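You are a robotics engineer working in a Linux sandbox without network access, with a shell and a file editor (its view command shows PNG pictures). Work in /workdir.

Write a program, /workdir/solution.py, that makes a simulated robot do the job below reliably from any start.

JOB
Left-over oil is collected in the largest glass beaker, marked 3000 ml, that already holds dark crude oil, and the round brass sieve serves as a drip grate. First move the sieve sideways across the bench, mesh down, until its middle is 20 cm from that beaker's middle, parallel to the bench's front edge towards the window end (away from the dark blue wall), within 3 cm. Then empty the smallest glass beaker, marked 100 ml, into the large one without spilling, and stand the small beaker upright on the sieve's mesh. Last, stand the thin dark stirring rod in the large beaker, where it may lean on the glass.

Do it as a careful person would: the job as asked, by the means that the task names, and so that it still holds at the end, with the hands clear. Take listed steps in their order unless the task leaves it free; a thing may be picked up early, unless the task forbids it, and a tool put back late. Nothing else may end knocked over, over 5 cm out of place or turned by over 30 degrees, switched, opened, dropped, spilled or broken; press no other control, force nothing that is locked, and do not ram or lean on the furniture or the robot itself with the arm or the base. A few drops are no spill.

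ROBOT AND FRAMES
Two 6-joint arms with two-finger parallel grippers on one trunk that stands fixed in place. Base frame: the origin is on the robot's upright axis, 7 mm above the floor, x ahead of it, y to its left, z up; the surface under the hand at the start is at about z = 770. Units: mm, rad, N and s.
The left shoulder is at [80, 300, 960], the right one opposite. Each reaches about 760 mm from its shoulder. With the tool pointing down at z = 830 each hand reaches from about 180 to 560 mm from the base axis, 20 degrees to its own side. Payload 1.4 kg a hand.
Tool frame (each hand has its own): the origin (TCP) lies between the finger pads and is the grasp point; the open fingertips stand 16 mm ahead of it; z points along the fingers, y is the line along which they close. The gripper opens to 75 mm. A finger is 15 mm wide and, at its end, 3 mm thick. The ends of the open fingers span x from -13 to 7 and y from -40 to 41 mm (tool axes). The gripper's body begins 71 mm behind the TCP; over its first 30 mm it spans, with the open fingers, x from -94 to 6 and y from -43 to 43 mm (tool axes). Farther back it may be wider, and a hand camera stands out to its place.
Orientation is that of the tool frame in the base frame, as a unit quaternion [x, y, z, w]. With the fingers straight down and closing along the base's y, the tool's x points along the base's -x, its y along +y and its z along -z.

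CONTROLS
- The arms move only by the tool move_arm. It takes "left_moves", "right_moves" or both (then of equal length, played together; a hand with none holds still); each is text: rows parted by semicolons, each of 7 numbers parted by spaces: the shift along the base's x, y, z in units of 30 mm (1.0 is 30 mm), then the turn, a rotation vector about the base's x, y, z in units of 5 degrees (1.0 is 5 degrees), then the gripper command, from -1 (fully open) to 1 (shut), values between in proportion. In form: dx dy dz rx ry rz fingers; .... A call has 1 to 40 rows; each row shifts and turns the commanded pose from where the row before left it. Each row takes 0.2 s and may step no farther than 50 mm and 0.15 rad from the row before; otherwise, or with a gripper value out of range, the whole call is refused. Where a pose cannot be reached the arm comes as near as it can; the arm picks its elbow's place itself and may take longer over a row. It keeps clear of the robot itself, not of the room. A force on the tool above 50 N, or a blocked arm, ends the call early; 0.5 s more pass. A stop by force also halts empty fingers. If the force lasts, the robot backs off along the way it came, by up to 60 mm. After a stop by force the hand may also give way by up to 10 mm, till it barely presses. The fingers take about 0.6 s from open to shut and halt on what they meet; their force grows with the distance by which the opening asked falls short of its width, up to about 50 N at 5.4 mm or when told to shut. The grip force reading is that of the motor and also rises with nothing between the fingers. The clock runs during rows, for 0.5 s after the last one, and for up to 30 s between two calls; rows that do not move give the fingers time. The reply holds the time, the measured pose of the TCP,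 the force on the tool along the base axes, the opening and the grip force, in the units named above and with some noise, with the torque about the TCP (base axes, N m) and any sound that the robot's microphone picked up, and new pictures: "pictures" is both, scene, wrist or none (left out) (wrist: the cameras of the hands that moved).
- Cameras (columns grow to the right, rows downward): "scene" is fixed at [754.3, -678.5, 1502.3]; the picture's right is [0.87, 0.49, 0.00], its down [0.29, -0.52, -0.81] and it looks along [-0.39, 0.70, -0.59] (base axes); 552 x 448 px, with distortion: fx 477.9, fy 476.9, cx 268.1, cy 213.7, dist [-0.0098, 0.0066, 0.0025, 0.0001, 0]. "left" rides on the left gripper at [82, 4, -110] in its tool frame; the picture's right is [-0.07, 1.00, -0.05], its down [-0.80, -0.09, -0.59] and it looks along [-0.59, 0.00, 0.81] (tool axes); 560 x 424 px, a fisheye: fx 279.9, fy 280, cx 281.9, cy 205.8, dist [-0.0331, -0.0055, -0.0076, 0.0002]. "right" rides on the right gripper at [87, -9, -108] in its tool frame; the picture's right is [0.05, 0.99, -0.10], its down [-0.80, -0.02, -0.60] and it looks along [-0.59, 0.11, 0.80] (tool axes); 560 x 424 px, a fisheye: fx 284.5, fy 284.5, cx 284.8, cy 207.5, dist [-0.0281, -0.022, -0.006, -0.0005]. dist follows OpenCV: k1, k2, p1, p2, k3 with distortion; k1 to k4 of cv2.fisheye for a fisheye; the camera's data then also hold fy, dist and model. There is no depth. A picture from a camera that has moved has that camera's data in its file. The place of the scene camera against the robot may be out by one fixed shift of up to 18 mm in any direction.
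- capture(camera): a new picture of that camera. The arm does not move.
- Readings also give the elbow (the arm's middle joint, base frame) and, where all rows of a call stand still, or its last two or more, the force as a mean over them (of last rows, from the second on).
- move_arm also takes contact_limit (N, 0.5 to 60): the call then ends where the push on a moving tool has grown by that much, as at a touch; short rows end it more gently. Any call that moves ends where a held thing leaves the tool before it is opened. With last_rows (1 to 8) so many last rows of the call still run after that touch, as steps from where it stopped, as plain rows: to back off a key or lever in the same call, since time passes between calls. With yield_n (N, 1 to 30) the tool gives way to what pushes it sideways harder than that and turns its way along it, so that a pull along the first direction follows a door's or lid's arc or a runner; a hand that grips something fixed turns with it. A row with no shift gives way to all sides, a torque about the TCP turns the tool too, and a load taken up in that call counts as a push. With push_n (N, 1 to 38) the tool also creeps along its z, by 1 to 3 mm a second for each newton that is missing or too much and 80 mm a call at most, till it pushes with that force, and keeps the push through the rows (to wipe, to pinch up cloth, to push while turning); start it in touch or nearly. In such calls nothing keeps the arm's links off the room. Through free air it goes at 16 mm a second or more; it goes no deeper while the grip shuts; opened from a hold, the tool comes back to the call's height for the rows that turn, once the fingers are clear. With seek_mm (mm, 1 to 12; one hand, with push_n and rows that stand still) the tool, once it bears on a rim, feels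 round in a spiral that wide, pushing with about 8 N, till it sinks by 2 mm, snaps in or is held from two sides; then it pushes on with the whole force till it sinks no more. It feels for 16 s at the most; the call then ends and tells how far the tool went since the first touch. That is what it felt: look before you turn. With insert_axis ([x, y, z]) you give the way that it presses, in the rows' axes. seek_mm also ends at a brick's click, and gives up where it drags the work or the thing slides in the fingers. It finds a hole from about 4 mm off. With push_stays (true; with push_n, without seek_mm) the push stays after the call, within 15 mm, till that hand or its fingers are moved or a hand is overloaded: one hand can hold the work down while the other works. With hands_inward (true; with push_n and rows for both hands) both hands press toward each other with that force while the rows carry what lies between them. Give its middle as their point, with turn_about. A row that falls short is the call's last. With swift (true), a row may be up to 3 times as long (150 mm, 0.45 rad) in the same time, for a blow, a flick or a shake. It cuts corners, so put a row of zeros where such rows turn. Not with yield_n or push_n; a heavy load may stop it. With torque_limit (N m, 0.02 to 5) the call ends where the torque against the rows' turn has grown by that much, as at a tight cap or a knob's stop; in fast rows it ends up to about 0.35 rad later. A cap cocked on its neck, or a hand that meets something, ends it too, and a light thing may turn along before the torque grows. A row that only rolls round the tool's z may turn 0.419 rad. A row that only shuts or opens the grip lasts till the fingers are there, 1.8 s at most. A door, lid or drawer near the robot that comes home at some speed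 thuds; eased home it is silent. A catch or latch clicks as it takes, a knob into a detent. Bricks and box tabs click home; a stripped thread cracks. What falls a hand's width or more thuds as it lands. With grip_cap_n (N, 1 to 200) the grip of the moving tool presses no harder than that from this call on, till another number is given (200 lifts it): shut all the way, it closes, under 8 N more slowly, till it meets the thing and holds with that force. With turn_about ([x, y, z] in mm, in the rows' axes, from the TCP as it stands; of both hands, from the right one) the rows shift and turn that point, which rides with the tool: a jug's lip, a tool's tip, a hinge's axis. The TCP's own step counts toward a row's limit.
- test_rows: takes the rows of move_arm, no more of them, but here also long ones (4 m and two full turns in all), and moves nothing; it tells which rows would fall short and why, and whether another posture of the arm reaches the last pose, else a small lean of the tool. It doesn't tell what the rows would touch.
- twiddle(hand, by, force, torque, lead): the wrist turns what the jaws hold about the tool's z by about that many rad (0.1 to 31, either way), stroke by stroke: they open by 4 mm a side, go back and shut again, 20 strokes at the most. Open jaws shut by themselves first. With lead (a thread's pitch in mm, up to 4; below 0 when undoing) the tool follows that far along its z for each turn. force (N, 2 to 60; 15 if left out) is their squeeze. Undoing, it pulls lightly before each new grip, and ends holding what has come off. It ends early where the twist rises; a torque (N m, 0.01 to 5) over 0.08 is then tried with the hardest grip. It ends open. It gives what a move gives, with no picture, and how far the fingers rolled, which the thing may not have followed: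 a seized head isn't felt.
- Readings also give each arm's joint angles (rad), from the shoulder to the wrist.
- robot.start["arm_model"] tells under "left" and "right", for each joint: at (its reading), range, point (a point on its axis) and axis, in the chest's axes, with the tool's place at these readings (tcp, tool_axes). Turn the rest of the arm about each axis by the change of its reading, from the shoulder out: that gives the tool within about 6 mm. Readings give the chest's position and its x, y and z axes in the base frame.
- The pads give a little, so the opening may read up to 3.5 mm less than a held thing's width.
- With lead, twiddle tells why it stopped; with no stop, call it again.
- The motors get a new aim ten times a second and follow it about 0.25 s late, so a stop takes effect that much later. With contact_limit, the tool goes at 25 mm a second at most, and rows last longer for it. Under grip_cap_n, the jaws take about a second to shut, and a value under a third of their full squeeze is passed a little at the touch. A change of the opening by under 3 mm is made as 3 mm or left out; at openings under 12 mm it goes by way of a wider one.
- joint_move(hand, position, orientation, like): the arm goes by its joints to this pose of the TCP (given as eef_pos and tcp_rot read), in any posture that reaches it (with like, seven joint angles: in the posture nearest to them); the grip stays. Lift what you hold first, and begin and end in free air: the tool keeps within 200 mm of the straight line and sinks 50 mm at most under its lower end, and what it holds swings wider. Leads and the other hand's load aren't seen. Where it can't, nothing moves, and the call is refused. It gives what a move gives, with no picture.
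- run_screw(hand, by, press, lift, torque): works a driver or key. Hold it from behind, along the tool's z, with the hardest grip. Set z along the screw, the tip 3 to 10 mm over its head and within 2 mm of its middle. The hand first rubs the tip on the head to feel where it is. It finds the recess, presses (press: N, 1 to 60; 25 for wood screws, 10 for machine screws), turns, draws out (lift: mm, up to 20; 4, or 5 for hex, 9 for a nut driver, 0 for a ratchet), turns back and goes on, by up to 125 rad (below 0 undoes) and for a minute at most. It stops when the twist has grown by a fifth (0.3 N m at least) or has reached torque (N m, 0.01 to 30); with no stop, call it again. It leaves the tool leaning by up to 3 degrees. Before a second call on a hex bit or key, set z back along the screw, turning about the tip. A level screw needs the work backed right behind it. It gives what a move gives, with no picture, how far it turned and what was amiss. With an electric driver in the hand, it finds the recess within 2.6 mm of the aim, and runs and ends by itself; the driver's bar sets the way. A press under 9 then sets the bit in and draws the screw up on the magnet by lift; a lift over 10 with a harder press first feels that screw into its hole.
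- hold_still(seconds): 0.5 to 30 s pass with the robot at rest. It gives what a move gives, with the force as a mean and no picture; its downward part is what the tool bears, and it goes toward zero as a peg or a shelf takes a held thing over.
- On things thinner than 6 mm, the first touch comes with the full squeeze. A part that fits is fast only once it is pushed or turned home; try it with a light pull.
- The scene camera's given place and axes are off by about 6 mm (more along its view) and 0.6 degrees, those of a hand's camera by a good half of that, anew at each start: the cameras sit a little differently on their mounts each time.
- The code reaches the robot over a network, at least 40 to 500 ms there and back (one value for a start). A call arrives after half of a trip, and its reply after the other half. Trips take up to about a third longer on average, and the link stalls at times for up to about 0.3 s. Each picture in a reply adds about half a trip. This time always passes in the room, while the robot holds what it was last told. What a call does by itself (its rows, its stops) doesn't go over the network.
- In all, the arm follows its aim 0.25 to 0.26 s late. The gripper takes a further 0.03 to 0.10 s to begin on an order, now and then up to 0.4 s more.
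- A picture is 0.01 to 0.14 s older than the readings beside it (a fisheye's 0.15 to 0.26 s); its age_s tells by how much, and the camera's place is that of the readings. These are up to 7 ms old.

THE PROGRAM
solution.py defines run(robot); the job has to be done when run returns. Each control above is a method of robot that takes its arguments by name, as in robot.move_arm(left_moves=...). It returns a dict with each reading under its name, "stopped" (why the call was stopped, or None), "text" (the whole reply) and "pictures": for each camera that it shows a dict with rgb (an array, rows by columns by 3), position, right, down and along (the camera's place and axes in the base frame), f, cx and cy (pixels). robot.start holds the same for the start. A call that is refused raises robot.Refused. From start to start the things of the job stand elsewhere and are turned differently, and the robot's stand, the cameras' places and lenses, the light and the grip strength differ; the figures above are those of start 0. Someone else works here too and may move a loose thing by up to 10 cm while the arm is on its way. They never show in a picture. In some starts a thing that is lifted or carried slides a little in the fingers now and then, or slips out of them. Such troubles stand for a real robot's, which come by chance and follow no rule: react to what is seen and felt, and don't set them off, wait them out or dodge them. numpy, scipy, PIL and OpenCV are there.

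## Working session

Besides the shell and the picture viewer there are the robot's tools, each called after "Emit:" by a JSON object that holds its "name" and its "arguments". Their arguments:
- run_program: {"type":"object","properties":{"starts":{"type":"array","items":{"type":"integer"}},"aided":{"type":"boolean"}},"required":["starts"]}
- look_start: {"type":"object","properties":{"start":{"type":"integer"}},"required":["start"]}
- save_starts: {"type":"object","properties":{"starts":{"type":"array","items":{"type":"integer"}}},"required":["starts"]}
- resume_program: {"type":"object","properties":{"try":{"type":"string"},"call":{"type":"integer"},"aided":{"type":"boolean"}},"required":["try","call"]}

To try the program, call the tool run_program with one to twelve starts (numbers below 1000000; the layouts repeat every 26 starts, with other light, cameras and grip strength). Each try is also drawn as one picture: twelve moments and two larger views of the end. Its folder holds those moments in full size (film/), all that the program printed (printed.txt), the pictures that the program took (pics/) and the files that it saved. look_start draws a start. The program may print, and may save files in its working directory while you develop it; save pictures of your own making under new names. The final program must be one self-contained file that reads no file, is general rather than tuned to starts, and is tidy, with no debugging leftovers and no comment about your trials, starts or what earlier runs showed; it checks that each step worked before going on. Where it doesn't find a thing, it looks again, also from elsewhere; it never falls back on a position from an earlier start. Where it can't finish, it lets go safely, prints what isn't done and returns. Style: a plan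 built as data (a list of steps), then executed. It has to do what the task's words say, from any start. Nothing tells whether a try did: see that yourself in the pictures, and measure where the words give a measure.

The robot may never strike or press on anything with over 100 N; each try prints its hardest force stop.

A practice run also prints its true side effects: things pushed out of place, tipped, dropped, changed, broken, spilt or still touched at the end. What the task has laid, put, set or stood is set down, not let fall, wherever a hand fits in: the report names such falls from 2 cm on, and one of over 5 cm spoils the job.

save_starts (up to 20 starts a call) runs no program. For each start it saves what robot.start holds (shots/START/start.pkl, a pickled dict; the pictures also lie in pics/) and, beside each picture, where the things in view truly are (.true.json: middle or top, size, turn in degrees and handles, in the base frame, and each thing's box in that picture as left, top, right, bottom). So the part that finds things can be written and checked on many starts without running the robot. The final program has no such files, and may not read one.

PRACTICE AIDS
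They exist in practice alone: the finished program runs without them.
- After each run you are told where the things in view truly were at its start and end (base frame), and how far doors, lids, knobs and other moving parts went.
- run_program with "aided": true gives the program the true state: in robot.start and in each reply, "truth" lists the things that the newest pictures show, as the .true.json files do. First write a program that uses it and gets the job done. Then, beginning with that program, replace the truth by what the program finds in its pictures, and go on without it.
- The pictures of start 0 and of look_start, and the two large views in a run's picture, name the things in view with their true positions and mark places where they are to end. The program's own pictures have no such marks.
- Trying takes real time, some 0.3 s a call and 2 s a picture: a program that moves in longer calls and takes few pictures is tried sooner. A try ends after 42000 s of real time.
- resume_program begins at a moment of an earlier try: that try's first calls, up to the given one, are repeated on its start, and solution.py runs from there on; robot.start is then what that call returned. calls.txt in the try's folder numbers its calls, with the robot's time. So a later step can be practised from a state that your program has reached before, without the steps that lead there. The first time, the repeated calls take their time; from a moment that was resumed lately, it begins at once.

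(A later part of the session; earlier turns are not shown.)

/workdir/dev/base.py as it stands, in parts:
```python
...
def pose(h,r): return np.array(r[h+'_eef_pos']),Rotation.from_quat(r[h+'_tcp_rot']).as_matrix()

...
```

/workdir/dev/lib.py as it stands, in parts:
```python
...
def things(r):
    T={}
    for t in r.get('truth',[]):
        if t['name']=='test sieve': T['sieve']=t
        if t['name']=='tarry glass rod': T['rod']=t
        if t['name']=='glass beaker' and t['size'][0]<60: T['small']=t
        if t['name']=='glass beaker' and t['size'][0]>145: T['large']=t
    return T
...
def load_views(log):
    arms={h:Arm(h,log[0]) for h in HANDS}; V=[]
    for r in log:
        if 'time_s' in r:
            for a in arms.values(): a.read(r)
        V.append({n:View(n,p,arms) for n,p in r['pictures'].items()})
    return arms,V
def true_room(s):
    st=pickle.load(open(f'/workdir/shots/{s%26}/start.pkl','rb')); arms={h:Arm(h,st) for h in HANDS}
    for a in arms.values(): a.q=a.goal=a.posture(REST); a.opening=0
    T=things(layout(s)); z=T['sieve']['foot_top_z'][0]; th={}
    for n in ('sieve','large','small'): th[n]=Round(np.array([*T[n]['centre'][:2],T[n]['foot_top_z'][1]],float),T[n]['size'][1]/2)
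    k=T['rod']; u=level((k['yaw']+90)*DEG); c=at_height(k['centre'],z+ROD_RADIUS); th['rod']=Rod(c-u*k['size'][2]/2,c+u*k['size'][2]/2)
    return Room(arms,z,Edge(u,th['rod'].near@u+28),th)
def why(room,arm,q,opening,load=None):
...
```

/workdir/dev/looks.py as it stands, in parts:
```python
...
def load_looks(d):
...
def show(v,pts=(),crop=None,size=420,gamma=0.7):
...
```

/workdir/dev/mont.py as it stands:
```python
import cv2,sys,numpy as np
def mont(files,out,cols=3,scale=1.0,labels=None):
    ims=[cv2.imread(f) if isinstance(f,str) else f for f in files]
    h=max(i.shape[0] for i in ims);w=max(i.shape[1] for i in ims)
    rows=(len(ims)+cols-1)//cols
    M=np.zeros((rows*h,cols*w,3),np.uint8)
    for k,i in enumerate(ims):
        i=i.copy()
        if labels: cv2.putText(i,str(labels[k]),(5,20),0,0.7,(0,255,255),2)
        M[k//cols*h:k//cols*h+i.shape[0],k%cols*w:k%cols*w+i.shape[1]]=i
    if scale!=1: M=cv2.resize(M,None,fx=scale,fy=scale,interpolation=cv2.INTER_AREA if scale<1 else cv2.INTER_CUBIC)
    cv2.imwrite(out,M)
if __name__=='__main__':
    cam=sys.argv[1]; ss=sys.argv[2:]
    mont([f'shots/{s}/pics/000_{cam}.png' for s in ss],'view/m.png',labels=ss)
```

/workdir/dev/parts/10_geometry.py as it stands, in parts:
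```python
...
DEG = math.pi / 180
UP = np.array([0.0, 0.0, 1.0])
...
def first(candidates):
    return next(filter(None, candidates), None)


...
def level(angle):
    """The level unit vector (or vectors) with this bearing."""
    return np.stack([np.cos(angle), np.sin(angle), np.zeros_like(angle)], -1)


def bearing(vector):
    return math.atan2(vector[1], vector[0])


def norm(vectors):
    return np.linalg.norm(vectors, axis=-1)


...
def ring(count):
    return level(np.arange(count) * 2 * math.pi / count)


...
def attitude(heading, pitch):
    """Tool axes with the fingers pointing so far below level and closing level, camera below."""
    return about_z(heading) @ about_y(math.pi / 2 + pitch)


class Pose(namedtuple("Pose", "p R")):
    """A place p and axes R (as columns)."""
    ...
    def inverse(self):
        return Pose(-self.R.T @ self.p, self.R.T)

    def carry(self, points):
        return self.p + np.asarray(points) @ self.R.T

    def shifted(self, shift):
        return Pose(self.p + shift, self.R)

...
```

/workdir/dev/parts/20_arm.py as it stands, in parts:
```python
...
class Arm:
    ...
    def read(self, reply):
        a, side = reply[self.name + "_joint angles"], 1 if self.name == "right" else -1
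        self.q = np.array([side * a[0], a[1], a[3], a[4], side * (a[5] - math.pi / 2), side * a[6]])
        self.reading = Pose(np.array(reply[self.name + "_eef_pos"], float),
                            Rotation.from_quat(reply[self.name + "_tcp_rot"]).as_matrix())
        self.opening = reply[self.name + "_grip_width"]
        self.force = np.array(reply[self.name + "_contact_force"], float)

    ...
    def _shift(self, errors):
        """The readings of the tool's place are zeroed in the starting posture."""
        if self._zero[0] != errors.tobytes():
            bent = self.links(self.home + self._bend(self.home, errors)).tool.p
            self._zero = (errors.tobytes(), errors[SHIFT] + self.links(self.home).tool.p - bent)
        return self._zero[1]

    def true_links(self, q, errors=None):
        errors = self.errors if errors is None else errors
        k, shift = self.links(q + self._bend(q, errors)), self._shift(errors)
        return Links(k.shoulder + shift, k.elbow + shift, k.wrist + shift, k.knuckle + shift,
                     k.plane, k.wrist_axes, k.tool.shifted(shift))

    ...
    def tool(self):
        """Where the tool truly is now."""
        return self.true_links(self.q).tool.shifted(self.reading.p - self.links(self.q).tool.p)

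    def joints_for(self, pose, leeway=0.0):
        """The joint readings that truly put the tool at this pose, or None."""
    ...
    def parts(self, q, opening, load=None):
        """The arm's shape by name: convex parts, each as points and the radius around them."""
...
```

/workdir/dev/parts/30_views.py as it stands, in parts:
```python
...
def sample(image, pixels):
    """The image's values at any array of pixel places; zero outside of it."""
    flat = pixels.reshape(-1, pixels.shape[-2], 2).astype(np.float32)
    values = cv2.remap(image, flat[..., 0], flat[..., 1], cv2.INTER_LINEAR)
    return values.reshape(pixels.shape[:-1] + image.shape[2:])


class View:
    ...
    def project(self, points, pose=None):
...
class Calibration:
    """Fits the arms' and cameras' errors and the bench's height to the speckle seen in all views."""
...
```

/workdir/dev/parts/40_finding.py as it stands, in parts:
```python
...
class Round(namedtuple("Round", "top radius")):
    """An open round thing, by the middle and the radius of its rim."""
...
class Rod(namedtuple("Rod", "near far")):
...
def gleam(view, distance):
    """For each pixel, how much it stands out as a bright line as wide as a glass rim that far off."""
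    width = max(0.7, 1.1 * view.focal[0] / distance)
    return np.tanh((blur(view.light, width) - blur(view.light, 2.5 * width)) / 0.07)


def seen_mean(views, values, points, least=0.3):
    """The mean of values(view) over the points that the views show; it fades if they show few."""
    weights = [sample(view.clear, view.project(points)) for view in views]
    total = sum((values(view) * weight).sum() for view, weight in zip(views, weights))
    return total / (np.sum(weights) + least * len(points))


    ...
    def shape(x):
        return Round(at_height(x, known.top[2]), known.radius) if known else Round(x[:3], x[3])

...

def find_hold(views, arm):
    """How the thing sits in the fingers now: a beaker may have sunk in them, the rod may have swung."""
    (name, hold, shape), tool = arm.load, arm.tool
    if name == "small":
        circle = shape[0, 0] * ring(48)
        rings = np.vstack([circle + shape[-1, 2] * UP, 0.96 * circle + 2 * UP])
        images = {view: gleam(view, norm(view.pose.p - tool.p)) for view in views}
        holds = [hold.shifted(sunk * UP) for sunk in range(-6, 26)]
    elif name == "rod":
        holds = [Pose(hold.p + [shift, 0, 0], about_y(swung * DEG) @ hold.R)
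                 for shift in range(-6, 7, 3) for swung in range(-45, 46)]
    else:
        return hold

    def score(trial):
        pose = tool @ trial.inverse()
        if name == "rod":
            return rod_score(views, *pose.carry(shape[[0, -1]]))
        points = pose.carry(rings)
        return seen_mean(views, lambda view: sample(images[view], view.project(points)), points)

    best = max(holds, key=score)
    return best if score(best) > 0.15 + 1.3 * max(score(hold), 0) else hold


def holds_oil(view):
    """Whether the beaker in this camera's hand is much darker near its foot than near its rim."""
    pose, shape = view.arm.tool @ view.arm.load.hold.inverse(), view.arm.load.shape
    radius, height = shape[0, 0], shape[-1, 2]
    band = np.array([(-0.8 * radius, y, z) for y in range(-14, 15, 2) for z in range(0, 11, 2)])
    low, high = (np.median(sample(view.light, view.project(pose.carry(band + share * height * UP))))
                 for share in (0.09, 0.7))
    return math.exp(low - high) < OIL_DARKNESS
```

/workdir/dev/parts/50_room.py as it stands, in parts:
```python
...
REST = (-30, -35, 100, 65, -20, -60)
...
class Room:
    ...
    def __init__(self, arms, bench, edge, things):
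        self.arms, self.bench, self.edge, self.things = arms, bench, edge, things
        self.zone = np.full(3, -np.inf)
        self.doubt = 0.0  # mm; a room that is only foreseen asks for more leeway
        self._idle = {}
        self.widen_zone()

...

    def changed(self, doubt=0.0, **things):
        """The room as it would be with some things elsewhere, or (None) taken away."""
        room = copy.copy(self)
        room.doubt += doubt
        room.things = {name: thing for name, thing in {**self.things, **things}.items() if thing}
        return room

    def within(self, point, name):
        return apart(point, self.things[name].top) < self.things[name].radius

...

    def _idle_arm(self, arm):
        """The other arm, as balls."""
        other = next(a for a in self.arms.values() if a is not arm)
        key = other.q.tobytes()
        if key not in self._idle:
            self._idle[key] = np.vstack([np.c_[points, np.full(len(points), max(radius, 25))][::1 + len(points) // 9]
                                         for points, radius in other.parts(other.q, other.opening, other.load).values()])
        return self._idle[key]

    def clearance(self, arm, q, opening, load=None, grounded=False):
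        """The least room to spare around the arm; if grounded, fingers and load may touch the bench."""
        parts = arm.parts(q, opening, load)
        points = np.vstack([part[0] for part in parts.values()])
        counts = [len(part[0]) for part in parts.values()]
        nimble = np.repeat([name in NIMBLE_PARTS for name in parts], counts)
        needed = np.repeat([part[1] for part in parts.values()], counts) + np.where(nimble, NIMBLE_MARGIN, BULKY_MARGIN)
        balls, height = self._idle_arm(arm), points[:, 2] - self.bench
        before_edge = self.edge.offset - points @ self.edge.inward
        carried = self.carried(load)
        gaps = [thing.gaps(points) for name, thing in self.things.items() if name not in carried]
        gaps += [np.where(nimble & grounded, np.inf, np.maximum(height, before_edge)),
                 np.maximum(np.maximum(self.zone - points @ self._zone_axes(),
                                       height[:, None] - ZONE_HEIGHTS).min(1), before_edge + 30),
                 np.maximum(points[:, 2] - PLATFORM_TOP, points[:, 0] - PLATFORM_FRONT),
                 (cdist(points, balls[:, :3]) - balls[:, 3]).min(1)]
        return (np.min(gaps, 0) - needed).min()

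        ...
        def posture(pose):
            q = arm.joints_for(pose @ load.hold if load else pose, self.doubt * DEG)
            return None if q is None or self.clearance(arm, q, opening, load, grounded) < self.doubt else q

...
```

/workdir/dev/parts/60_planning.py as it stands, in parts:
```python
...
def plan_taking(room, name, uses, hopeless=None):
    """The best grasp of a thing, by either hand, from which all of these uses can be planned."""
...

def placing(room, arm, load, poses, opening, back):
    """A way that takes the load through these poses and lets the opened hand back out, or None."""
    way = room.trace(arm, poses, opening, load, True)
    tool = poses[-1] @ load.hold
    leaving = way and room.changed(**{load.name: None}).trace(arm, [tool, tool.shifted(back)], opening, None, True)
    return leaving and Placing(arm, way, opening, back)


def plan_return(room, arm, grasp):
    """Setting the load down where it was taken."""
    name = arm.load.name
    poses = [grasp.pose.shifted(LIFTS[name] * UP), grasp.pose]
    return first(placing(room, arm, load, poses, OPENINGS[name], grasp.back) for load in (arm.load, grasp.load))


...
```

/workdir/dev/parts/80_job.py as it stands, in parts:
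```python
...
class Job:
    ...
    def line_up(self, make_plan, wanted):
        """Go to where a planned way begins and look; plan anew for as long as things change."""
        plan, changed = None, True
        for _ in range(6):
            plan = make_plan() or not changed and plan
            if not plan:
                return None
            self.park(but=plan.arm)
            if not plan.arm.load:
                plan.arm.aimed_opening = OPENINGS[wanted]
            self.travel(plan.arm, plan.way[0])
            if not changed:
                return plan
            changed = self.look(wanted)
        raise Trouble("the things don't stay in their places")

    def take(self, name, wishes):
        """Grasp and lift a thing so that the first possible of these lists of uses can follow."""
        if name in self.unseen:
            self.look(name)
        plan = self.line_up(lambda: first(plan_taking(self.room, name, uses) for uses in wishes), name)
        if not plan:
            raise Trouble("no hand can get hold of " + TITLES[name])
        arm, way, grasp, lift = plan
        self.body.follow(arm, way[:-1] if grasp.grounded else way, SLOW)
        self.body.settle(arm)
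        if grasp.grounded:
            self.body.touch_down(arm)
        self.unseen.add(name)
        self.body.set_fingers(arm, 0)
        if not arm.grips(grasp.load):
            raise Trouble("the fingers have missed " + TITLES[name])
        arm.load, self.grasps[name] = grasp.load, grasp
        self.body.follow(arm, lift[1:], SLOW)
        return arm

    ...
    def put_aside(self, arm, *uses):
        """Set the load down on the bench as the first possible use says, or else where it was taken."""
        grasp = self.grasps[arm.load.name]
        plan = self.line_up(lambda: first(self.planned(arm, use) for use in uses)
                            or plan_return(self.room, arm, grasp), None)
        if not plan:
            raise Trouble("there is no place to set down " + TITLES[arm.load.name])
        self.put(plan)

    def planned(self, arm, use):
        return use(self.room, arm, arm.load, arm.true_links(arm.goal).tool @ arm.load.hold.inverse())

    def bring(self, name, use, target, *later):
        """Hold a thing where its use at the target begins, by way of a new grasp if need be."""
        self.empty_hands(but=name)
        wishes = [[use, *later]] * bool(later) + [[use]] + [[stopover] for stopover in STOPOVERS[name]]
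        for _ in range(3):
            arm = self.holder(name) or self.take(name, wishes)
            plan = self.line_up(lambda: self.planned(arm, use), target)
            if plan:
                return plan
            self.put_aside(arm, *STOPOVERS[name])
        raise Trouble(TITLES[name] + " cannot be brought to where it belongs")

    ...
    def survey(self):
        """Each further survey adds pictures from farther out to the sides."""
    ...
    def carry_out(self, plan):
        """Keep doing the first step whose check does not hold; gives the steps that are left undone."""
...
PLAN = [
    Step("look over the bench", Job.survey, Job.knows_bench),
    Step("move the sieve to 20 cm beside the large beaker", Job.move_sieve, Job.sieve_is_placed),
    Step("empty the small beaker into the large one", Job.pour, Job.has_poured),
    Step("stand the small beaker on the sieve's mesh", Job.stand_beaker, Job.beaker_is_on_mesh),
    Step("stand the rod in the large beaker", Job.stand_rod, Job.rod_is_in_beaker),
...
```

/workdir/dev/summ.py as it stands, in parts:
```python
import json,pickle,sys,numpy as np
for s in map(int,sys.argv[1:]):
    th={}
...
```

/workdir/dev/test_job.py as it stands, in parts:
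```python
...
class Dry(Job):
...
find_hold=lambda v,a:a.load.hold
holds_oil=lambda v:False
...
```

Emit:
{"name": "run_program", "arguments": {"starts": [35,39,40,44,45,46,47,48,53,102,90,81], "aided": true}}

```text
start 35: the program ran to its end; ended at 359 s after 140 calls; force stops 0; side effects: none; picture: runs/015_start35/film.png
truly, at the start (base frame, mm): test sieve middle [444.0, 19.0, 824.0], turned -92.0 degrees; long bench filter stretch top [524.0, 213.0, 801.0], turned -93.0 degrees; glass beaker middle [544.0, -253.0, 837.0], turned 35.0 degrees; glass beaker middle [601.0, -95.0, 904.0], turned -33.0 degrees; tarry glass rod middle [407.0, -182.0, 805.0], turned -93.0 degrees; specimen jar middle [688.0, -285.0, 866.0], turned -149.0 degrees; big oil bottle middle [580.0, -625.0, 994.0], turned -94.0 degrees
truly, at the end (base frame, mm): test sieve middle [616.0, 99.0, 824.0], turned -76.0 degrees; long bench filter stretch top [524.0, 213.0, 801.0], turned -93.0 degrees; glass beaker middle [622.0, 98.0, 841.0], turned 65.0 degrees; glass beaker middle [601.0, -95.0, 904.0], turned -33.0 degrees; tarry glass rod middle [598.0, -98.0, 880.0], turned 43.0 degrees
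truly, parts that move: corner filter stand ring screw turns from 0 (shut) to 360 (open) degrees: 0 at the start, 0 to 0 on the way, 0 at the end
The job is done.

start 39: the program ran to its end; ended at 308 s after 137 calls; force stops 0; side effects: none; picture: runs/015_start39/film.png
truly, at the start (base frame, mm): test sieve middle [462.0, 25.0, 829.0], turned -96.0 degrees; long bench filter stretch top [525.0, 234.0, 806.0], turned -90.0 degrees; glass beaker middle [572.0, -226.0, 842.0], turned 102.0 degrees; glass beaker middle [614.0, -71.0, 909.0], turned -30.0 degrees; tarry glass rod middle [423.0, -166.0, 810.0], turned -90.0 degrees; reagent bottle middle [566.0, -397.0, 899.0], turned 168.0 degrees; chemical jar middle [772.0, -209.0, 869.0], turned -2.0 degrees; big oil bottle middle [603.0, -600.0, 999.0], turned -85.0 degrees
truly, at the end (base frame, mm): test sieve middle [627.0, 124.0, 829.0], turned -74.0 degrees; long bench filter stretch top [525.0, 234.0, 806.0], turned -90.0 degrees; glass beaker middle [631.0, 115.0, 846.0], turned 144.0 degrees; glass beaker middle [614.0, -71.0, 909.0], turned -30.0 degrees; tarry glass rod middle [614.0, -71.0, 882.0], turned 74.0 degrees; reagent bottle middle [566.0, -397.0, 899.0], turned 168.0 degrees
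The job is done.

start 40: the program ran to its end; ended at 294 s after 125 calls; force stops 0; side effects: none; picture: runs/015_start40/film.png
truly, at the start (base frame, mm): test sieve middle [461.0, 33.0, 836.0], turned -95.0 degrees; long bench filter stretch top [542.0, 232.0, 813.0], turned -91.0 degrees; glass beaker middle [586.0, -244.0, 849.0], turned 80.0 degrees; glass beaker middle [630.0, -79.0, 917.0], turned -31.0 degrees; tarry glass rod middle [434.0, -174.0, 816.0], turned -91.0 degrees; reagent bottle middle [816.0, -238.0, 907.0], turned -2.0 degrees; big oil bottle middle [631.0, -608.0, 1009.0], turned -93.0 degrees
truly, at the end (base frame, mm): test sieve middle [639.0, 126.0, 836.0], turned -74.0 degrees; long bench filter stretch top [542.0, 232.0, 813.0], turned -91.0 degrees; glass beaker middle [623.0, 111.0, 853.0], turned 110.0 degrees; glass beaker middle [630.0, -79.0, 917.0], turned -31.0 degrees; tarry glass rod middle [630.0, -79.0, 889.0], turned 14.0 degrees
truly, parts that move: corner filter stand ring screw turns from 0 (shut) to 360 (open) degrees: 0 at the start, 0 to 0 on the way, 0 at the end
The job is done.

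start 44: the program ran to its end; ended at 283 s after 128 calls; force stops 0; side effects: none; picture: runs/015_start44/film.png
truly, at the start (base frame, mm): test sieve middle [392.0, 57.0, 827.0], turned -90.0 degrees; long bench filter stretch top [442.0, 270.0, 804.0], turned -84.0 degrees; glass beaker middle [534.0, -186.0, 840.0], turned -130.0 degrees; glass beaker middle [562.0, -25.0, 906.0], turned -24.0 degrees; tarry glass rod middle [381.0, -138.0, 807.0], turned -84.0 degrees; sample bottle middle [709.0, -288.0, 856.0], turned 90.0 degrees; glass beaker middle [755.0, 388.0, 892.0], turned -114.0 degrees; big oil bottle middle [606.0, -550.0, 996.0], turned -90.0 degrees; middle filter stand middle [773.0, 390.0, 1136.0], turned -84.0 degrees; glass beaker middle [795.0, 132.0, 880.0], turned -114.0 degrees; glass beaker middle [722.0, 605.0, 915.0], turned -64.0 degrees
truly, at the end (base frame, mm): test sieve middle [539.0, 178.0, 827.0], turned -72.0 degrees; long bench filter stretch top [442.0, 270.0, 804.0], turned -84.0 degrees; glass beaker middle [542.0, 178.0, 844.0], turned -99.0 degrees; glass beaker middle [562.0, -25.0, 906.0], turned -24.0 degrees; tarry glass rod middle [569.0, -17.0, 883.0], turned 46.0 degrees; big oil bottle middle [606.0, -550.0, 996.0], turned -90.0 degrees
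truly, parts that move: corner filter stand ring screw turns from 0 (shut) to 360 (open) degrees: 0 at the start, 0 to 0 on the way, 0 at the end
The job is done.

start 45: the program ran to its end; ended at 376 s after 179 calls; force stops 0; side effects: none; picture: runs/015_start45/film.png
truly, at the start (base frame, mm): test sieve middle [413.0, 14.0, 827.0], turned -95.0 degrees; long bench filter stretch top [484.0, 238.0, 805.0], turned -90.0 degrees; glass beaker middle [502.0, -232.0, 841.0], turned 174.0 degrees; glass beaker middle [575.0, -67.0, 907.0], turned -30.0 degrees; tarry glass rod middle [385.0, -163.0, 808.0], turned -90.0 degrees; conical flask middle [404.0, 624.0, 915.0], turned 18.0 degrees; big oil bottle middle [566.0, -587.0, 997.0], turned -88.0 degrees; glass beaker middle [807.0, 326.0, 893.0], turned -120.0 degrees; middle filter stand middle [825.0, 326.0, 1136.0], turned -90.0 degrees
truly, at the end (base frame, mm): test sieve middle [574.0, 133.0, 827.0], turned -75.0 degrees; long bench filter stretch top [484.0, 238.0, 805.0], turned -90.0 degrees; glass beaker middle [578.0, 131.0, 845.0], turned -140.0 degrees; glass beaker middle [575.0, -67.0, 907.0], turned -30.0 degrees; tarry glass rod middle [605.0, -35.0, 906.0], turned 55.0 degrees; conical flask middle [404.0, 624.0, 915.0], turned 18.0 degrees; big oil bottle middle [566.0, -587.0, 997.0], turned -88.0 degrees
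truly, parts that move: separating funnel stopcock turns from 0 (shut) to 90 (open) degrees: 0 at the start, 0 to 0 on the way, 0 at the end; corner filter stand ring screw turns from 0 (shut) to 360 (open) degrees: 0 at the start, 0 to 0 on the way, 0 at the end
Trouble while trying to stand the rod in the large beaker: no hand can get hold of the rod.
The job is done.

start 46: the program ran to its end; ended at 315 s after 131 calls; force stops 0; side effects: none; picture: runs/015_start46/film.png
truly, at the start (base frame, mm): test sieve middle [459.0, -23.0, 814.0], turned -84.0 degrees; long bench filter stretch top [535.0, 197.0, 791.0], turned -90.0 degrees; glass beaker middle [554.0, -260.0, 827.0], turned 89.0 degrees; glass beaker middle [627.0, -107.0, 893.0], turned -30.0 degrees; tarry glass rod middle [437.0, -204.0, 794.0], turned -90.0 degrees; specimen jar middle [528.0, 540.0, 856.0], turned -149.0 degrees; sample bottle cap middle [691.0, -367.0, 888.0], turned 54.0 degrees; sample bottle middle [691.0, -367.0, 842.0], turned 54.0 degrees; big oil bottle middle [615.0, -627.0, 983.0], turned -87.0 degrees
truly, at the end (base frame, mm): test sieve middle [630.0, 91.0, 814.0], turned -64.0 degrees; long bench filter stretch top [535.0, 197.0, 791.0], turned -90.0 degrees; glass beaker middle [626.0, 99.0, 831.0], turned 114.0 degrees; glass beaker middle [627.0, -107.0, 893.0], turned -30.0 degrees; tarry glass rod middle [627.0, -107.0, 866.0], turned 24.0 degrees; specimen jar middle [528.0, 540.0, 856.0], turned -149.0 degrees
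truly, parts that move: separating funnel stopcock turns from 0 (shut) to 90 (open) degrees: 0 at the start, 0 to 0 on the way, 0 at the end; corner filter stand ring screw turns from 0 (shut) to 360 (open) degrees: 0 at the start, 0 to 0 on the way, 0 at the end
The job is done.

start 47: the program ran to its end; ended at 283 s after 131 calls; force stops 0; side effects: none; picture: runs/015_start47/film.png
truly, at the start (base frame, mm): test sieve middle [406.0, -4.0, 847.0], turned -92.0 degrees; glass beaker middle [501.0, -255.0, 861.0], turned 57.0 degrees; glass beaker middle [568.0, -90.0, 929.0], turned -28.0 degrees; tarry glass rod middle [376.0, -194.0, 827.0], turned -88.0 degrees; sample bottle middle [599.0, -400.0, 878.0], turned -135.0 degrees; volumetric flask middle [751.0, -270.0, 903.0], turned 40.0 degrees; glass beaker middle [791.0, 318.0, 914.0], turned -118.0 degrees; big oil bottle middle [573.0, -618.0, 1021.0], turned -89.0 degrees; middle filter stand middle [809.0, 319.0, 1163.0], turned -88.0 degrees
truly, at the end (base frame, mm): test sieve middle [555.0, 111.0, 847.0], turned -77.0 degrees; long bench filter stretch top [465.0, 217.0, 824.0], turned -88.0 degrees; glass beaker middle [559.0, 111.0, 865.0], turned 91.0 degrees; glass beaker middle [568.0, -90.0, 929.0], turned -28.0 degrees; tarry glass rod middle [568.0, -90.0, 901.0], turned 26.0 degrees; sample bottle middle [599.0, -400.0, 878.0], turned -135.0 degrees
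truly, parts that move: separating funnel stopcock turns from 0 (shut) to 90 (open) degrees: 0 at the start, 0 to 0 on the way, 0 at the end; corner filter stand ring screw turns from 0 (shut) to 360 (open) degrees: 0 at the start, 0 to 0 on the way, 0 at the end
The job is done.

start 48: the program ran to its end; ended at 290 s after 134 calls; force stops 0; side effects: none; picture: runs/015_start48/film.png
truly, at the start (base frame, mm): test sieve middle [441.0, -3.0, 790.0], turned -91.0 degrees; long bench filter stretch top [518.0, 200.0, 768.0], turned -91.0 degrees; glass beaker middle [540.0, -250.0, 803.0], turned -71.0 degrees; glass beaker middle [600.0, -98.0, 868.0], turned -31.0 degrees; tarry glass rod middle [414.0, -187.0, 771.0], turned -91.0 degrees; specimen jar middle [505.0, -478.0, 831.0], turned 159.0 degrees; specimen jar middle [480.0, 539.0, 831.0], turned -54.0 degrees; big oil bottle middle [592.0, -598.0, 955.0], turned -96.0 degrees; sample bottle middle [768.0, -147.0, 819.0], turned 167.0 degrees; glass beaker middle [834.0, 278.0, 854.0], turned -121.0 degrees
truly, at the end (base frame, mm): test sieve middle [601.0, 102.0, 790.0], turned -77.0 degrees; long bench filter stretch top [518.0, 200.0, 768.0], turned -91.0 degrees; glass beaker middle [604.0, 101.0, 807.0], turned -40.0 degrees; glass beaker middle [600.0, -98.0, 868.0], turned -31.0 degrees; tarry glass rod middle [596.0, -102.0, 843.0], turned 43.0 degrees; specimen jar middle [505.0, -478.0, 831.0], turned 159.0 degrees; specimen jar middle [480.0, 539.0, 831.0], turned -54.0 degrees
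truly, parts that move: separating funnel stopcock turns from 0 (shut) to 90 (open) degrees: 0 at the start, 0 to 0 on the way, 0 at the end; corner filter stand ring screw turns from 0 (shut) to 360 (open) degrees: 0 at the start, 0 to 0 on the way, 0 at the end
The job is done.

start 53: the program ran to its end; ended at 319 s after 143 calls; force stops 0; side effects: none; picture: runs/015_start53/film.png
truly, at the start (base frame, mm): test sieve middle [435.0, -6.0, 851.0], turned -78.0 degrees; long bench filter stretch top [478.0, 228.0, 828.0], turned -84.0 degrees; glass beaker middle [555.0, -244.0, 865.0], turned -119.0 degrees; glass beaker middle [606.0, -72.0, 933.0], turned -24.0 degrees; tarry glass rod middle [422.0, -191.0, 832.0], turned -84.0 degrees; sample bottle middle [575.0, -418.0, 882.0], turned -75.0 degrees; sample bottle middle [501.0, 583.0, 882.0], turned -34.0 degrees; glass beaker middle [797.0, 355.0, 919.0], turned -114.0 degrees; middle filter stand middle [815.0, 357.0, 1168.0], turned -84.0 degrees
truly, at the end (base frame, mm): test sieve middle [586.0, 128.0, 851.0], turned -57.0 degrees; long bench filter stretch top [478.0, 228.0, 828.0], turned -84.0 degrees; glass beaker middle [590.0, 126.0, 869.0], turned -86.0 degrees; glass beaker middle [606.0, -72.0, 933.0], turned -24.0 degrees; tarry glass rod middle [615.0, -61.0, 909.0], turned 44.0 degrees; sample bottle middle [575.0, -418.0, 882.0], turned -75.0 degrees; sample bottle middle [501.0, 583.0, 882.0], turned -34.0 degrees
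The job is done.

start 102: the program ran to its end; ended at 423 s after 214 calls; force stops 0; side effects: none; picture: runs/015_start102/film.png
truly, at the start (base frame, mm): test sieve middle [571.0, -31.0, 808.0], turned -95.0 degrees; long bench filter stretch top [660.0, 166.0, 786.0], turned -95.0 degrees; glass beaker middle [667.0, -289.0, 821.0], turned -174.0 degrees; glass beaker middle [724.0, -136.0, 886.0], turned -35.0 degrees; tarry glass rod middle [532.0, -213.0, 789.0], turned -95.0 degrees; specimen jar middle [583.0, 512.0, 849.0], turned -136.0 degrees; foam tray middle [650.0, -492.0, 595.0], turned -89.0 degrees
truly, at the end (base frame, mm): test sieve middle [733.0, 63.0, 808.0], turned -65.0 degrees; long bench filter stretch top [660.0, 166.0, 786.0], turned -95.0 degrees; glass beaker middle [716.0, 68.0, 825.0], turned -135.0 degrees; glass beaker middle [724.0, -136.0, 886.0], turned -35.0 degrees; tarry glass rod middle [757.0, -153.0, 884.0], turned 101.0 degrees; specimen jar middle [583.0, 512.0, 849.0], turned -136.0 degrees
The job is done.

start 90: the program ran to its end; ended at 373 s after 173 calls; force stops 0; side effects: none; picture: runs/015_start90/film.png
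truly, at the start (base frame, mm): test sieve middle [385.0, -73.0, 795.0], turned -95.0 degrees; long bench filter stretch top [476.0, 124.0, 773.0], turned -95.0 degrees; glass beaker middle [452.0, -324.0, 808.0], turned 154.0 degrees; glass beaker middle [538.0, -179.0, 873.0], turned -35.0 degrees; tarry glass rod middle [345.0, -255.0, 776.0], turned -95.0 degrees; sample bottle middle [568.0, 473.0, 824.0], turned 116.0 degrees; sample bottle middle [691.0, -362.0, 824.0], turned -56.0 degrees; glass beaker middle [797.0, 181.0, 859.0], turned -125.0 degrees; glass beaker middle [805.0, 394.0, 881.0], turned -75.0 degrees; big oil bottle middle [481.0, -690.0, 960.0], turned -92.0 degrees; separating funnel stopcock middle [773.0, 397.0, 1050.0], turned to 0.0 degrees (shut 0.0, open 90.0); hose stand first clamp screw middle [219.0, 696.0, 824.0], turned to -0.0 degrees (shut 0.0, open 360.0); middle filter stand middle [814.0, 179.0, 1096.0], turned -95.0 degrees
truly, at the end (base frame, mm): test sieve middle [558.0, 20.0, 795.0], turned -75.0 degrees; long bench filter stretch top [476.0, 124.0, 773.0], turned -95.0 degrees; glass beaker middle [558.0, 18.0, 812.0], turned -176.0 degrees; glass beaker middle [538.0, -179.0, 873.0], turned -35.0 degrees; tarry glass rod middle [538.0, -178.0, 847.0], turned -65.0 degrees; hose stand first clamp screw middle [219.0, 696.0, 824.0], turned to -0.0 degrees (shut 0.0, open 360.0)
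truly, parts that move: separating funnel stopcock turns from 0 (shut) to 90 (open) degrees: 0 at the start, 0 to 0 on the way, 0 at the end; hose stand first clamp screw turns from 0 (shut) to 360 (open) degrees: -0 at the start, -0 to -0 on the way, -0 at the end; corner filter stand ring screw turns from 0 (shut) to 360 (open) degrees: 0 at the start, 0 to 0 on the way, 0 at the end
The job is done.

start 81: the program ran to its end; ended at 310 s after 142 calls; force stops 0; side effects: none; picture: runs/015_start81/film.png
truly, at the start (base frame, mm): test sieve middle [433.0, -21.0, 812.0], turned -85.0 degrees; long bench filter stretch top [489.0, 190.0, 790.0], turned -85.0 degrees; glass beaker middle [565.0, -262.0, 825.0], turned 47.0 degrees; glass beaker middle [603.0, -100.0, 891.0], turned -25.0 degrees; tarry glass rod middle [426.0, -209.0, 793.0], turned -85.0 degrees; chemical jar middle [720.0, -357.0, 851.0], turned 33.0 degrees; glass beaker middle [798.0, 303.0, 877.0], turned -115.0 degrees; glass beaker middle [768.0, 517.0, 899.0], turned -65.0 degrees; middle filter stand middle [815.0, 304.0, 1115.0], turned -85.0 degrees; big oil bottle middle [643.0, -615.0, 979.0], turned -88.0 degrees; separating funnel stopcock middle [736.0, 514.0, 1069.0], turned to 0.0 degrees (shut 0.0, open 90.0)
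truly, at the end (base frame, mm): test sieve middle [584.0, 100.0, 812.0], turned -76.0 degrees; long bench filter stretch top [489.0, 190.0, 790.0], turned -85.0 degrees; glass beaker middle [587.0, 101.0, 829.0], turned 76.0 degrees; glass beaker middle [603.0, -100.0, 891.0], turned -25.0 degrees; tarry glass rod middle [600.0, -98.0, 865.0], turned 40.0 degrees
truly, parts that move: separating funnel stopcock turns from 0 (shut) to 90 (open) degrees: 0 at the start, 0 to 0 on the way, 0 at the end; corner filter stand ring screw turns from 0 (shut) to 360 (open) degrees: 0 at the start, 0 to 0 on the way, 0 at the end
The job is done.
```

```bash
cd /workdir && export OMP_NUM_THREADS=1 OPENBLAS_NUM_THREADS=1 && grep -v -e '  *\. [lr] ' -e ' play ' runs/015_start45/trace.txt | cut -c1-170 | tail -22; grep -v -e '  *\. [lr] ' -e ' play ' runs/015_start40/trace.txt | cut -c1-170 | sed -n 9,18p; grep -H HOLD runs/015*/trace.txt | cut -c10-; cat dev/afterpour.py
```

```text
64/128 LOOK large True si 0.61 [-0 -2] la 0.69 [-1 -0] ro 0.70 [0 1] INHAND small [ 2. -1. -0.] tilt 1 vs 0
69/133 LOOK large False si 0.61 [-0 -2] la 0.70 [-1 -0] ro 0.70 [0 1] INHAND small [ 1. -1. -1.] tilt 1 vs 1
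81/188 OIL False
86/198 LOOK sieve False si 0.45 [-1 -2] la 0.72 [-1 -1] ro 0.65 [0 0] INHAND small [ 0. -2. -6.] tilt 4 vs 0
92/208 touch [578.7 133.9 11. ]
99/222 LOOK small False si 0.55 [ 1 -2] la 0.69 [-1 -0] sm 0.83 [-1 -0] ro 0.74 [0 0]
104/233 LOOK rod True si 0.43 [ 1 -4] la 0.67 [-1 -1] sm 0.77 [-1 -1] ro 0.73 [-1 -1]
104/233 RECOVER
111/251 LOOK None False si 0.55 [ 1 -3] la 0.67 [-0 -1] sm 0.83 [-0 -1] ro 0.75 [-1 -1]
116/263 LOOK rod False si 0.54 [ 1 -3] la 0.74 [-0 0] sm 0.74 [ 0 -0] ro 0.75 [ 0 -1]
128/281 touch [ 448.1 -242.6 14.6]
130/285 TOOK rod right pitch 0 hold [-13. 0. 101.] w 6.1
135/293 LOOK None False si 0.57 [-0 -2] la 0.75 [-0 -0] sm 0.80 [-0 -1] INHAND rod [-2. 2. -0.] tilt 90 vs 89
142/302 touch [ 272.6 -215.9 0.7]
149/313 LOOK rod False si 0.55 [ 1 -3] la 0.69 [-0 -1] sm 0.82 [-0 -1] ro 0.76 [ 0 -1]
154/324 LOOK rod False si 0.60 [ 1 -3] la 0.74 [-0 -0] sm 0.82 [-0 -1] ro 0.66 [0 1]
158/334 TOOK rod right pitch 12 hold [ -4.9 0. 189. ] w 5.8
164/351 LOOK large False si 0.60 [ 1 -3] la 0.74 [-0 -0] sm 0.82 [ 0 -0] INHAND rod [1. 2. 1.] tilt 11 vs 10
172/366 touch [577.7 -51.4 1.9]
179/376 STANDING (array([606., -37., 908.]), 16)
179/376 LOOK rod True si 0.55 [ 1 -3] la 0.69 [ 0 -1] sm 0.82 [-0 -1]
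179/376 END real 1410 cpu 87 {'move_arm': 1157, 'capture': 66, 'hold_still': 51}
58/129 TOOK small right pitch 35 hold [-4.1 0. 48.2] w 50.6
63/137 LOOK large False si 0.55 [-2 0] la 0.63 [-1 0] ro 0.75 [-2 -1] INHAND small [ 3. -1. -5.] tilt 2 vs 1
76/191 OIL False
81/200 LOOK sieve False si 0.31 [-1 -1] la 0.64 [-1 0] ro 0.74 [-2 -1] INHAND small [ 3. 1. -8.] tilt 1 vs 1
87/211 touch [620.6 112.6 11. ]
94/226 LOOK small False si 0.48 [-2 -0] la 0.64 [-1 0] sm 0.81 [-1 0] ro 0.76 [-1 -1]
99/238 LOOK rod False si 0.48 [-2 0] la 0.64 [-1 0] sm 0.78 [-1 0] ro 0.77 [-2 -1]
103/248 TOOK rod left pitch 22 hold [ -4.6 0. 195.9] w 6.1
109/263 LOOK large False si 0.49 [-2 0] la 0.62 [-1 0] sm 0.79 [-1 0] INHAND rod [ 1. -1. 0.] tilt 24 vs 25
118/281 touch [636.1 -81. 1.7]
start102/trace.txt:65/142 HOLD small [0. 0. 7.] [0. 0. 0.]
start102/trace.txt:118/262 HOLD small [0. 0. 7.] [0. 0. 0.]
start35/trace.txt:69/164 HOLD small [0. 0. 3.] [0. 0. 0.]
start44/trace.txt:76/180 HOLD small [0. 0. 4.] [0. 0. 0.]
start45/trace.txt:64/128 HOLD small [0. 0. 3.] [0. 0. 0.]
start46/trace.txt:77/199 HOLD small [0. 0. 4.] [0. 0. 0.]
start48/trace.txt:63/129 HOLD small [0. 0. 4.] [0. 0. 0.]
start53/trace.txt:70/138 HOLD small [0. 0. 4.] [0. 0. 0.]
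start53/trace.txt:123/280 HOLD rod [6. 0. 0.] [ 0. -14. 0.]
start81/trace.txt:68/141 HOLD small [0. 0. 5.] [0. 0. 0.]
from looks import *
ims=[];lab=[]
for d in sys.argv[1:]:
    c=[l for l in load_looks(d) if len(l['views'])==3 and any(a.load and a.load.name=='small' for a in l['arms'].values())]
    if len(c)<2: continue
    L=c[-1]; v=[v for v in L['views'] if v.arm and v.arm.load][0]; ims.append(show(v,(),(v.arm.tool.p+10*UP,65),280)); lab.append(d.split('start')[1])
mont(ims,'/workdir/view/m.png',4,1,lab)
```

```bash
cd /workdir && export OMP_NUM_THREADS=1 OPENBLAS_NUM_THREADS=1 && grep -v -e '  *\. [lr] ' -e ' play ' runs/015_start53/trace.txt | cut -c1-170 | tail -9; cat > dev/afterpour.py <<'E'
from looks import *
ims=[];lab=[]
for d in sys.argv[1:]:
    c=[l for l in load_looks(d) if len(l['views'])==2]
    if not c: continue
    v=c[-1]['views'][0]; ims.append(show(v,(),(v.arm.tool.p-10*UP,60),220)); lab.append(d.split('start')[1])
mont(ims,'/workdir/view/m.png',6,1,lab)
E
cd dev && python3 afterpour.py $(cd ../runs; ls -d 015* 014_start59 014_start67 014_start77 014_start78 014_start54 014_start64)
```

```text
111/251 LOOK rod False si 0.39 [-1 0] la 0.62 [-1 1] sm 0.76 [-1 -0] ro 0.76 [-1 -2]
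117/264 TOOK rod left pitch 22 hold [ -4.6 0. 194.9] w 6.1
123/280 HOLD rod [6. 0. 0.] [ 0. -14. 0.]
123/280 LOOK large True si 0.39 [-0 -0] la 0.61 [-1 0] sm 0.79 [-0 -1] INHAND rod [ 17. -17. 8.] tilt 26 vs 11
128/287 LOOK large False si 0.39 [-0 -0] la 0.61 [-1 0] sm 0.79 [-0 -1] INHAND rod [ 17. -17. 8.] tilt 25 vs 10
136/306 touch [586.6 -59. 4.9]
143/318 STANDING (array([616., -62., 910.]), 44)
143/318 LOOK rod True si 0.46 [-0 -1] la 0.70 [-1 0] sm 0.85 [-0 -1]
143/318 END real 1305 cpu 59 {'move_arm': 1084, 'capture': 64, 'hold_still': 58}
```

View /workdir/view/m.png

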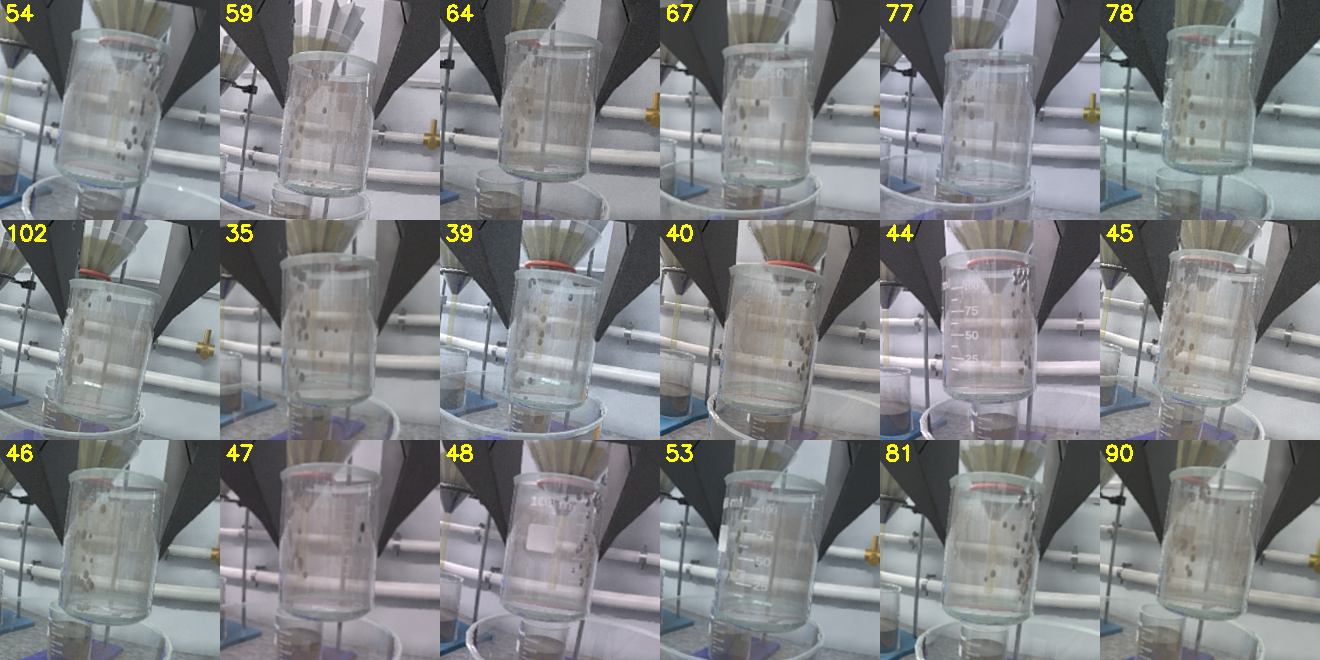

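```bash
cd /workdir && export OMP_NUM_THREADS=1 OPENBLAS_NUM_THREADS=1 && grep -h -e ROOM runs/015*/trace.txt | cut -c60-200; python3 - <<'E'
p='/workdir/dev/parts/40_finding.py'; s=open(p).read()
old=s[s.index("def find_hold("):s.index("def holds_oil(")]
new='''def find_hold(views, arm):
    """How the load sits in the fingers now: the small beaker may have sunk in them."""
    (name, hold, shape), tool = arm.load, arm.tool
    if name != "small":
        return hold
    circle = shape[0, 0] * ring(48)
    rings = np.vstack([circle + shape[-1, 2] * UP, 0.96 * circle + 2 * UP])
    images = {view: gleam(view, norm(view.pose.p - tool.p)) for view in views}

    def score(trial):
        points = (tool @ trial.inverse()).carry(rings)
        return seen_mean(views, lambda view: sample(images[view], view.project(points)), points)

    best = max((hold.shifted(sunk * UP) for sunk in range(-6, 26)), key=score)
    return best if score(best) > 0.15 + 1.3 * max(score(hold), 0) else hold


'''
s=s.replace(old,new); open(p,'w').write(s)
p='/workdir/dev/parts/50_room.py'; s=open(p).read()
old=s[s.index("    def _idle_arm("):s.index("    def clearance(")]
new='''    def _idle_arm(self, arm):
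        """The other arm, as balls."""
        other = next(a for a in self.arms.values() if a is not arm)
        q = other.posture(REST) if self.foreseen and not other.load else other.q
        if q.tobytes() not in self._idle:
            balls = [np.insert(points[::1 + len(points) // 9], 3, max(radius, 25), 1)
                     for points, radius in other.parts(q, other.opening, other.load).values()]
            self._idle[q.tobytes()] = np.vstack(balls)
        return self._idle[q.tobytes()]

'''
s=s.replace(old,new)
s=s.replace("        self.doubt = 0.0  # mm; a room that is only foreseen asks for more leeway\n","        self.foreseen, self.doubt = False, 0.0\n")
old=s[s.index("    def changed("):s.index("    def within(")]
new='''    def foresee(self, doubt=0.0, **things):
        """The room with the idle hand at rest and these things moved or (None) gone.

        The doubt, in mm and degrees, is the leeway that ways in it have to keep.
        """
        room = copy.copy(self)
        room.foreseen, room.doubt = True, self.doubt + doubt
        room.things = {name: thing for name, thing in {**self.things, **things}.items() if thing}
        return room

'''
s=s.replace(old,new); open(p,'w').write(s)
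p='/workdir/dev/parts/60_planning.py'; s=open(p).read(); s=s.replace('room.changed(','room.foresee('); open(p,'w').write(s)
p='/workdir/dev/parts/80_job.py'; s=open(p).read()
s=s.replace("plan = make_plan() or not changed and plan","plan = make_plan(self.room.foresee()) or not changed and plan")
s=s.replace("lambda: first(plan_taking(self.room, name, uses)","lambda room: first(plan_taking(room, name, uses)")
s=s.replace('''lambda: first(self.planned(arm, use) for use in uses)
                            or plan_return(self.room, arm, grasp), None)''','''lambda room: plan_use(room, arm, uses) or plan_return(room, arm, grasp), None)''')
s=s.replace("lambda: self.planned(arm, use), target","lambda room: plan_use(room, arm, [use]), target")
if "    def planned(" in s: s=s.replace(s[s.index("    def planned("):s.index("    def bring(")],'')
open(p,'w').write(s)
p='/workdir/dev/parts/60_planning.py'; s=open(p).read()
if 'def plan_use(' not in s:
    s=s.replace('''def placing(room''','''def plan_use(room, arm, uses):
    """The plan of the first of these uses that is possible with the load as it is held now."""
    start = arm.true_links(arm.goal).tool @ arm.load.hold.inverse()
    return first(use(room, arm, arm.load, start) for use in uses)


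def placing(room''',1)
open(p,'w').write(s)
E
echo 0 1 7 24 | xargs -P2 -n2 python3 dev/test_job.py plain; python3 dev/summ.py 10 | cut -c1-170 | head -20
```

```text
ro 0.75 [ 1 -2] edge -5.0 over 22 L 198
ro 0.74 [-0 -1] edge -2.5 over 34 L 203
ro 0.74 [-0 -1] edge -0.5 over 29 L 203
 0.75 [-1 -1] edge -0.5 over 32 L 208
0.76 [ 1 -2] edge 6.0 over 33 L 201
ro 0.75 [ 0 -1] edge -0.5 over 28 L 202
.73 [ 1 -0] edge -0.0 over 25 L 203
 0.75 [ 0 -1] edge 1.5 over 29 L 206
ro 0.74 [ 1 -2] edge -1.5 over 23 L 196
o 0.75 [-0 -1] edge 6.0 over 30 L 207
ro 0.75 [-1 -1] edge 4.0 over 25 L 198
.75 [ 2 -2] edge -5.5 over 25 L 197
0 0 ok  siL60 smR36 roR-10 roR15 t5 
1 1 ok  siL60 smR35 roL22 t6 
7 7 ok  siL60 smR28 smL36 roL22 t16 
24 24 FAIL  t1 move the sieve to 20 cm beside the large beaker: no hand can get hold of the sieve. 
--- 10 L [398.2, 299.3, 885.8] R [397.0, -299.7, 884.2] cam [ 133.8 -440.7 1708.7] [ 0.3698  0.5703 -0.7335] 384.1 (448, 552, 3)
    test sieve [539, 130, 810] [147, 144, 44] -52.0
    long bench filter stretch [468, 337, 787] [393, 236] -52.0
    glass beaker [775, -6, 823] [51, 51, 71] 116.0
    glass beaker [724, 158, 888] [153, 153, 201] 8.0
    tarry glass rod [636, -31, 791] [7, 7, 196] -52.0
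```

View /workdir/shots/10/pics/000_scene.png

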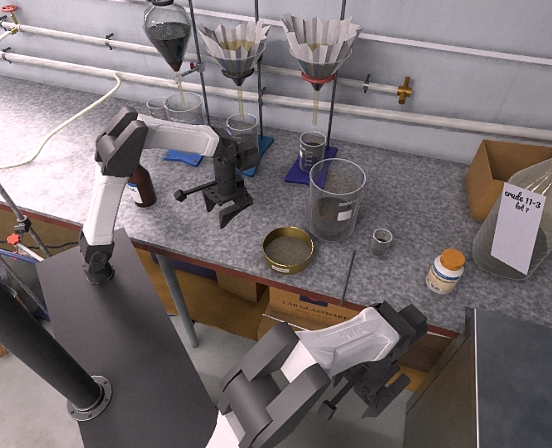

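```bash
cd /workdir && export OMP_NUM_THREADS=1 OPENBLAS_NUM_THREADS=1 && cat > dev/t8.py <<'E'
import sys; sys.path.insert(0,'/workdir/dev')
from test_job import *
log=pickle.load(open('/workdir/runs/007_start36/log.pkl','rb')); arms,V=load_views(log); V=[v for d in V for v in d.values()]; print(len(V))
c=Calibration(arms); print(c.survey(V),c.bench)
room=true_room(10)
for h,a in room.arms.items():
    a.errors=arms[h].errors.copy(); a.camera=arms[h].camera; print(h,a.errors[:6]/DEG,a._shift(a.errors),a.camera)
pickle.dump({h:(a.errors,a.camera) for h,a in room.arms.items()},open('/tmp/e10.pkl','wb'))
a=room.arms['right']; top,r=room.things['small']; ahead=bearing(top-a.hub)
for pitch,depth in ((25,16),(22,14),(20,10),(19,9),(18,8),(16,8)):
    for short in range(0,45):
        ax=attitude(ahead,pitch*DEG); q=a.joints_for(Pose(top-depth*UP-min(short,12)*ax[:,2]-max(short-12,0)*level(ahead),ax))
        if q is not None: print(pitch,depth,short,q/DEG,why(room,a,q,75)); break
for d in (25,35,45):
    room=true_room(10)
    for h,a in room.arms.items(): a.errors=arms[h].errors.copy(); a.camera=arms[h].camera
    room.things['small']=Round(top-d*level(ahead),r); j=Dry(room); t0=time.time(); print(d,len(j.carry_out(PLAN)),j.log,round(time.time()-t0))
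E
timeout 560 python3 dev/t8.py
```

```text
11
True 789.6432148172863
left [-0.1 -0.2 -0.2  1.8 -1.3 -2.4] [ 7.1 -0.9 -1.4] [  83.2    5.  -108. ]
right [ 0.2 -0.  -0.3  0.1  1.3 -5.6] [-1.3  6.9 -1. ] [  88.8  -12.2 -109.2]
25 16 42 [21.5 79.8 27.7  6.8 -1.9  5.3] [(8, 'camera', 'bench'), (11, 'camera', 'rod')]
22 14 34 [21.5 81.  27.4  2.9 -1.9  5.4] [(2, 'camera', 'bench'), (9, 'camera', 'rod')]
20 10 29 [21.5 81.7 26.9  0.8 -1.9  5.4] [(0, 'camera', 'bench'), (10, 'camera', 'rod')]
19 9 27 [21.5 81.8 27.4 -0.9 -1.9  5.4] [(-1, 'camera', 'bench'), (9, 'stalk', 'bench')]
18 8 25 [21.5 81.9 27.8 -2.4 -1.9  5.4] [(-3, 'camera', 'bench'), (7, 'stalk', 'bench')]
16 8 20 [21.5 83.6 26.1 -4.4 -1.9  5.4] [(-8, 'camera', 'bench'), (2, 'stalk', 'bench')]
Trouble while trying to empty the small beaker into the large one: no hand can get hold of the small beaker.
25 3 ['siL60'] 1
Trouble while trying to empty the small beaker into the large one: no hand can get hold of the small beaker.
35 3 ['siL60'] 1
45 0 ['siL60', 'smR28', 'smL35', 'roL22'] 6
```

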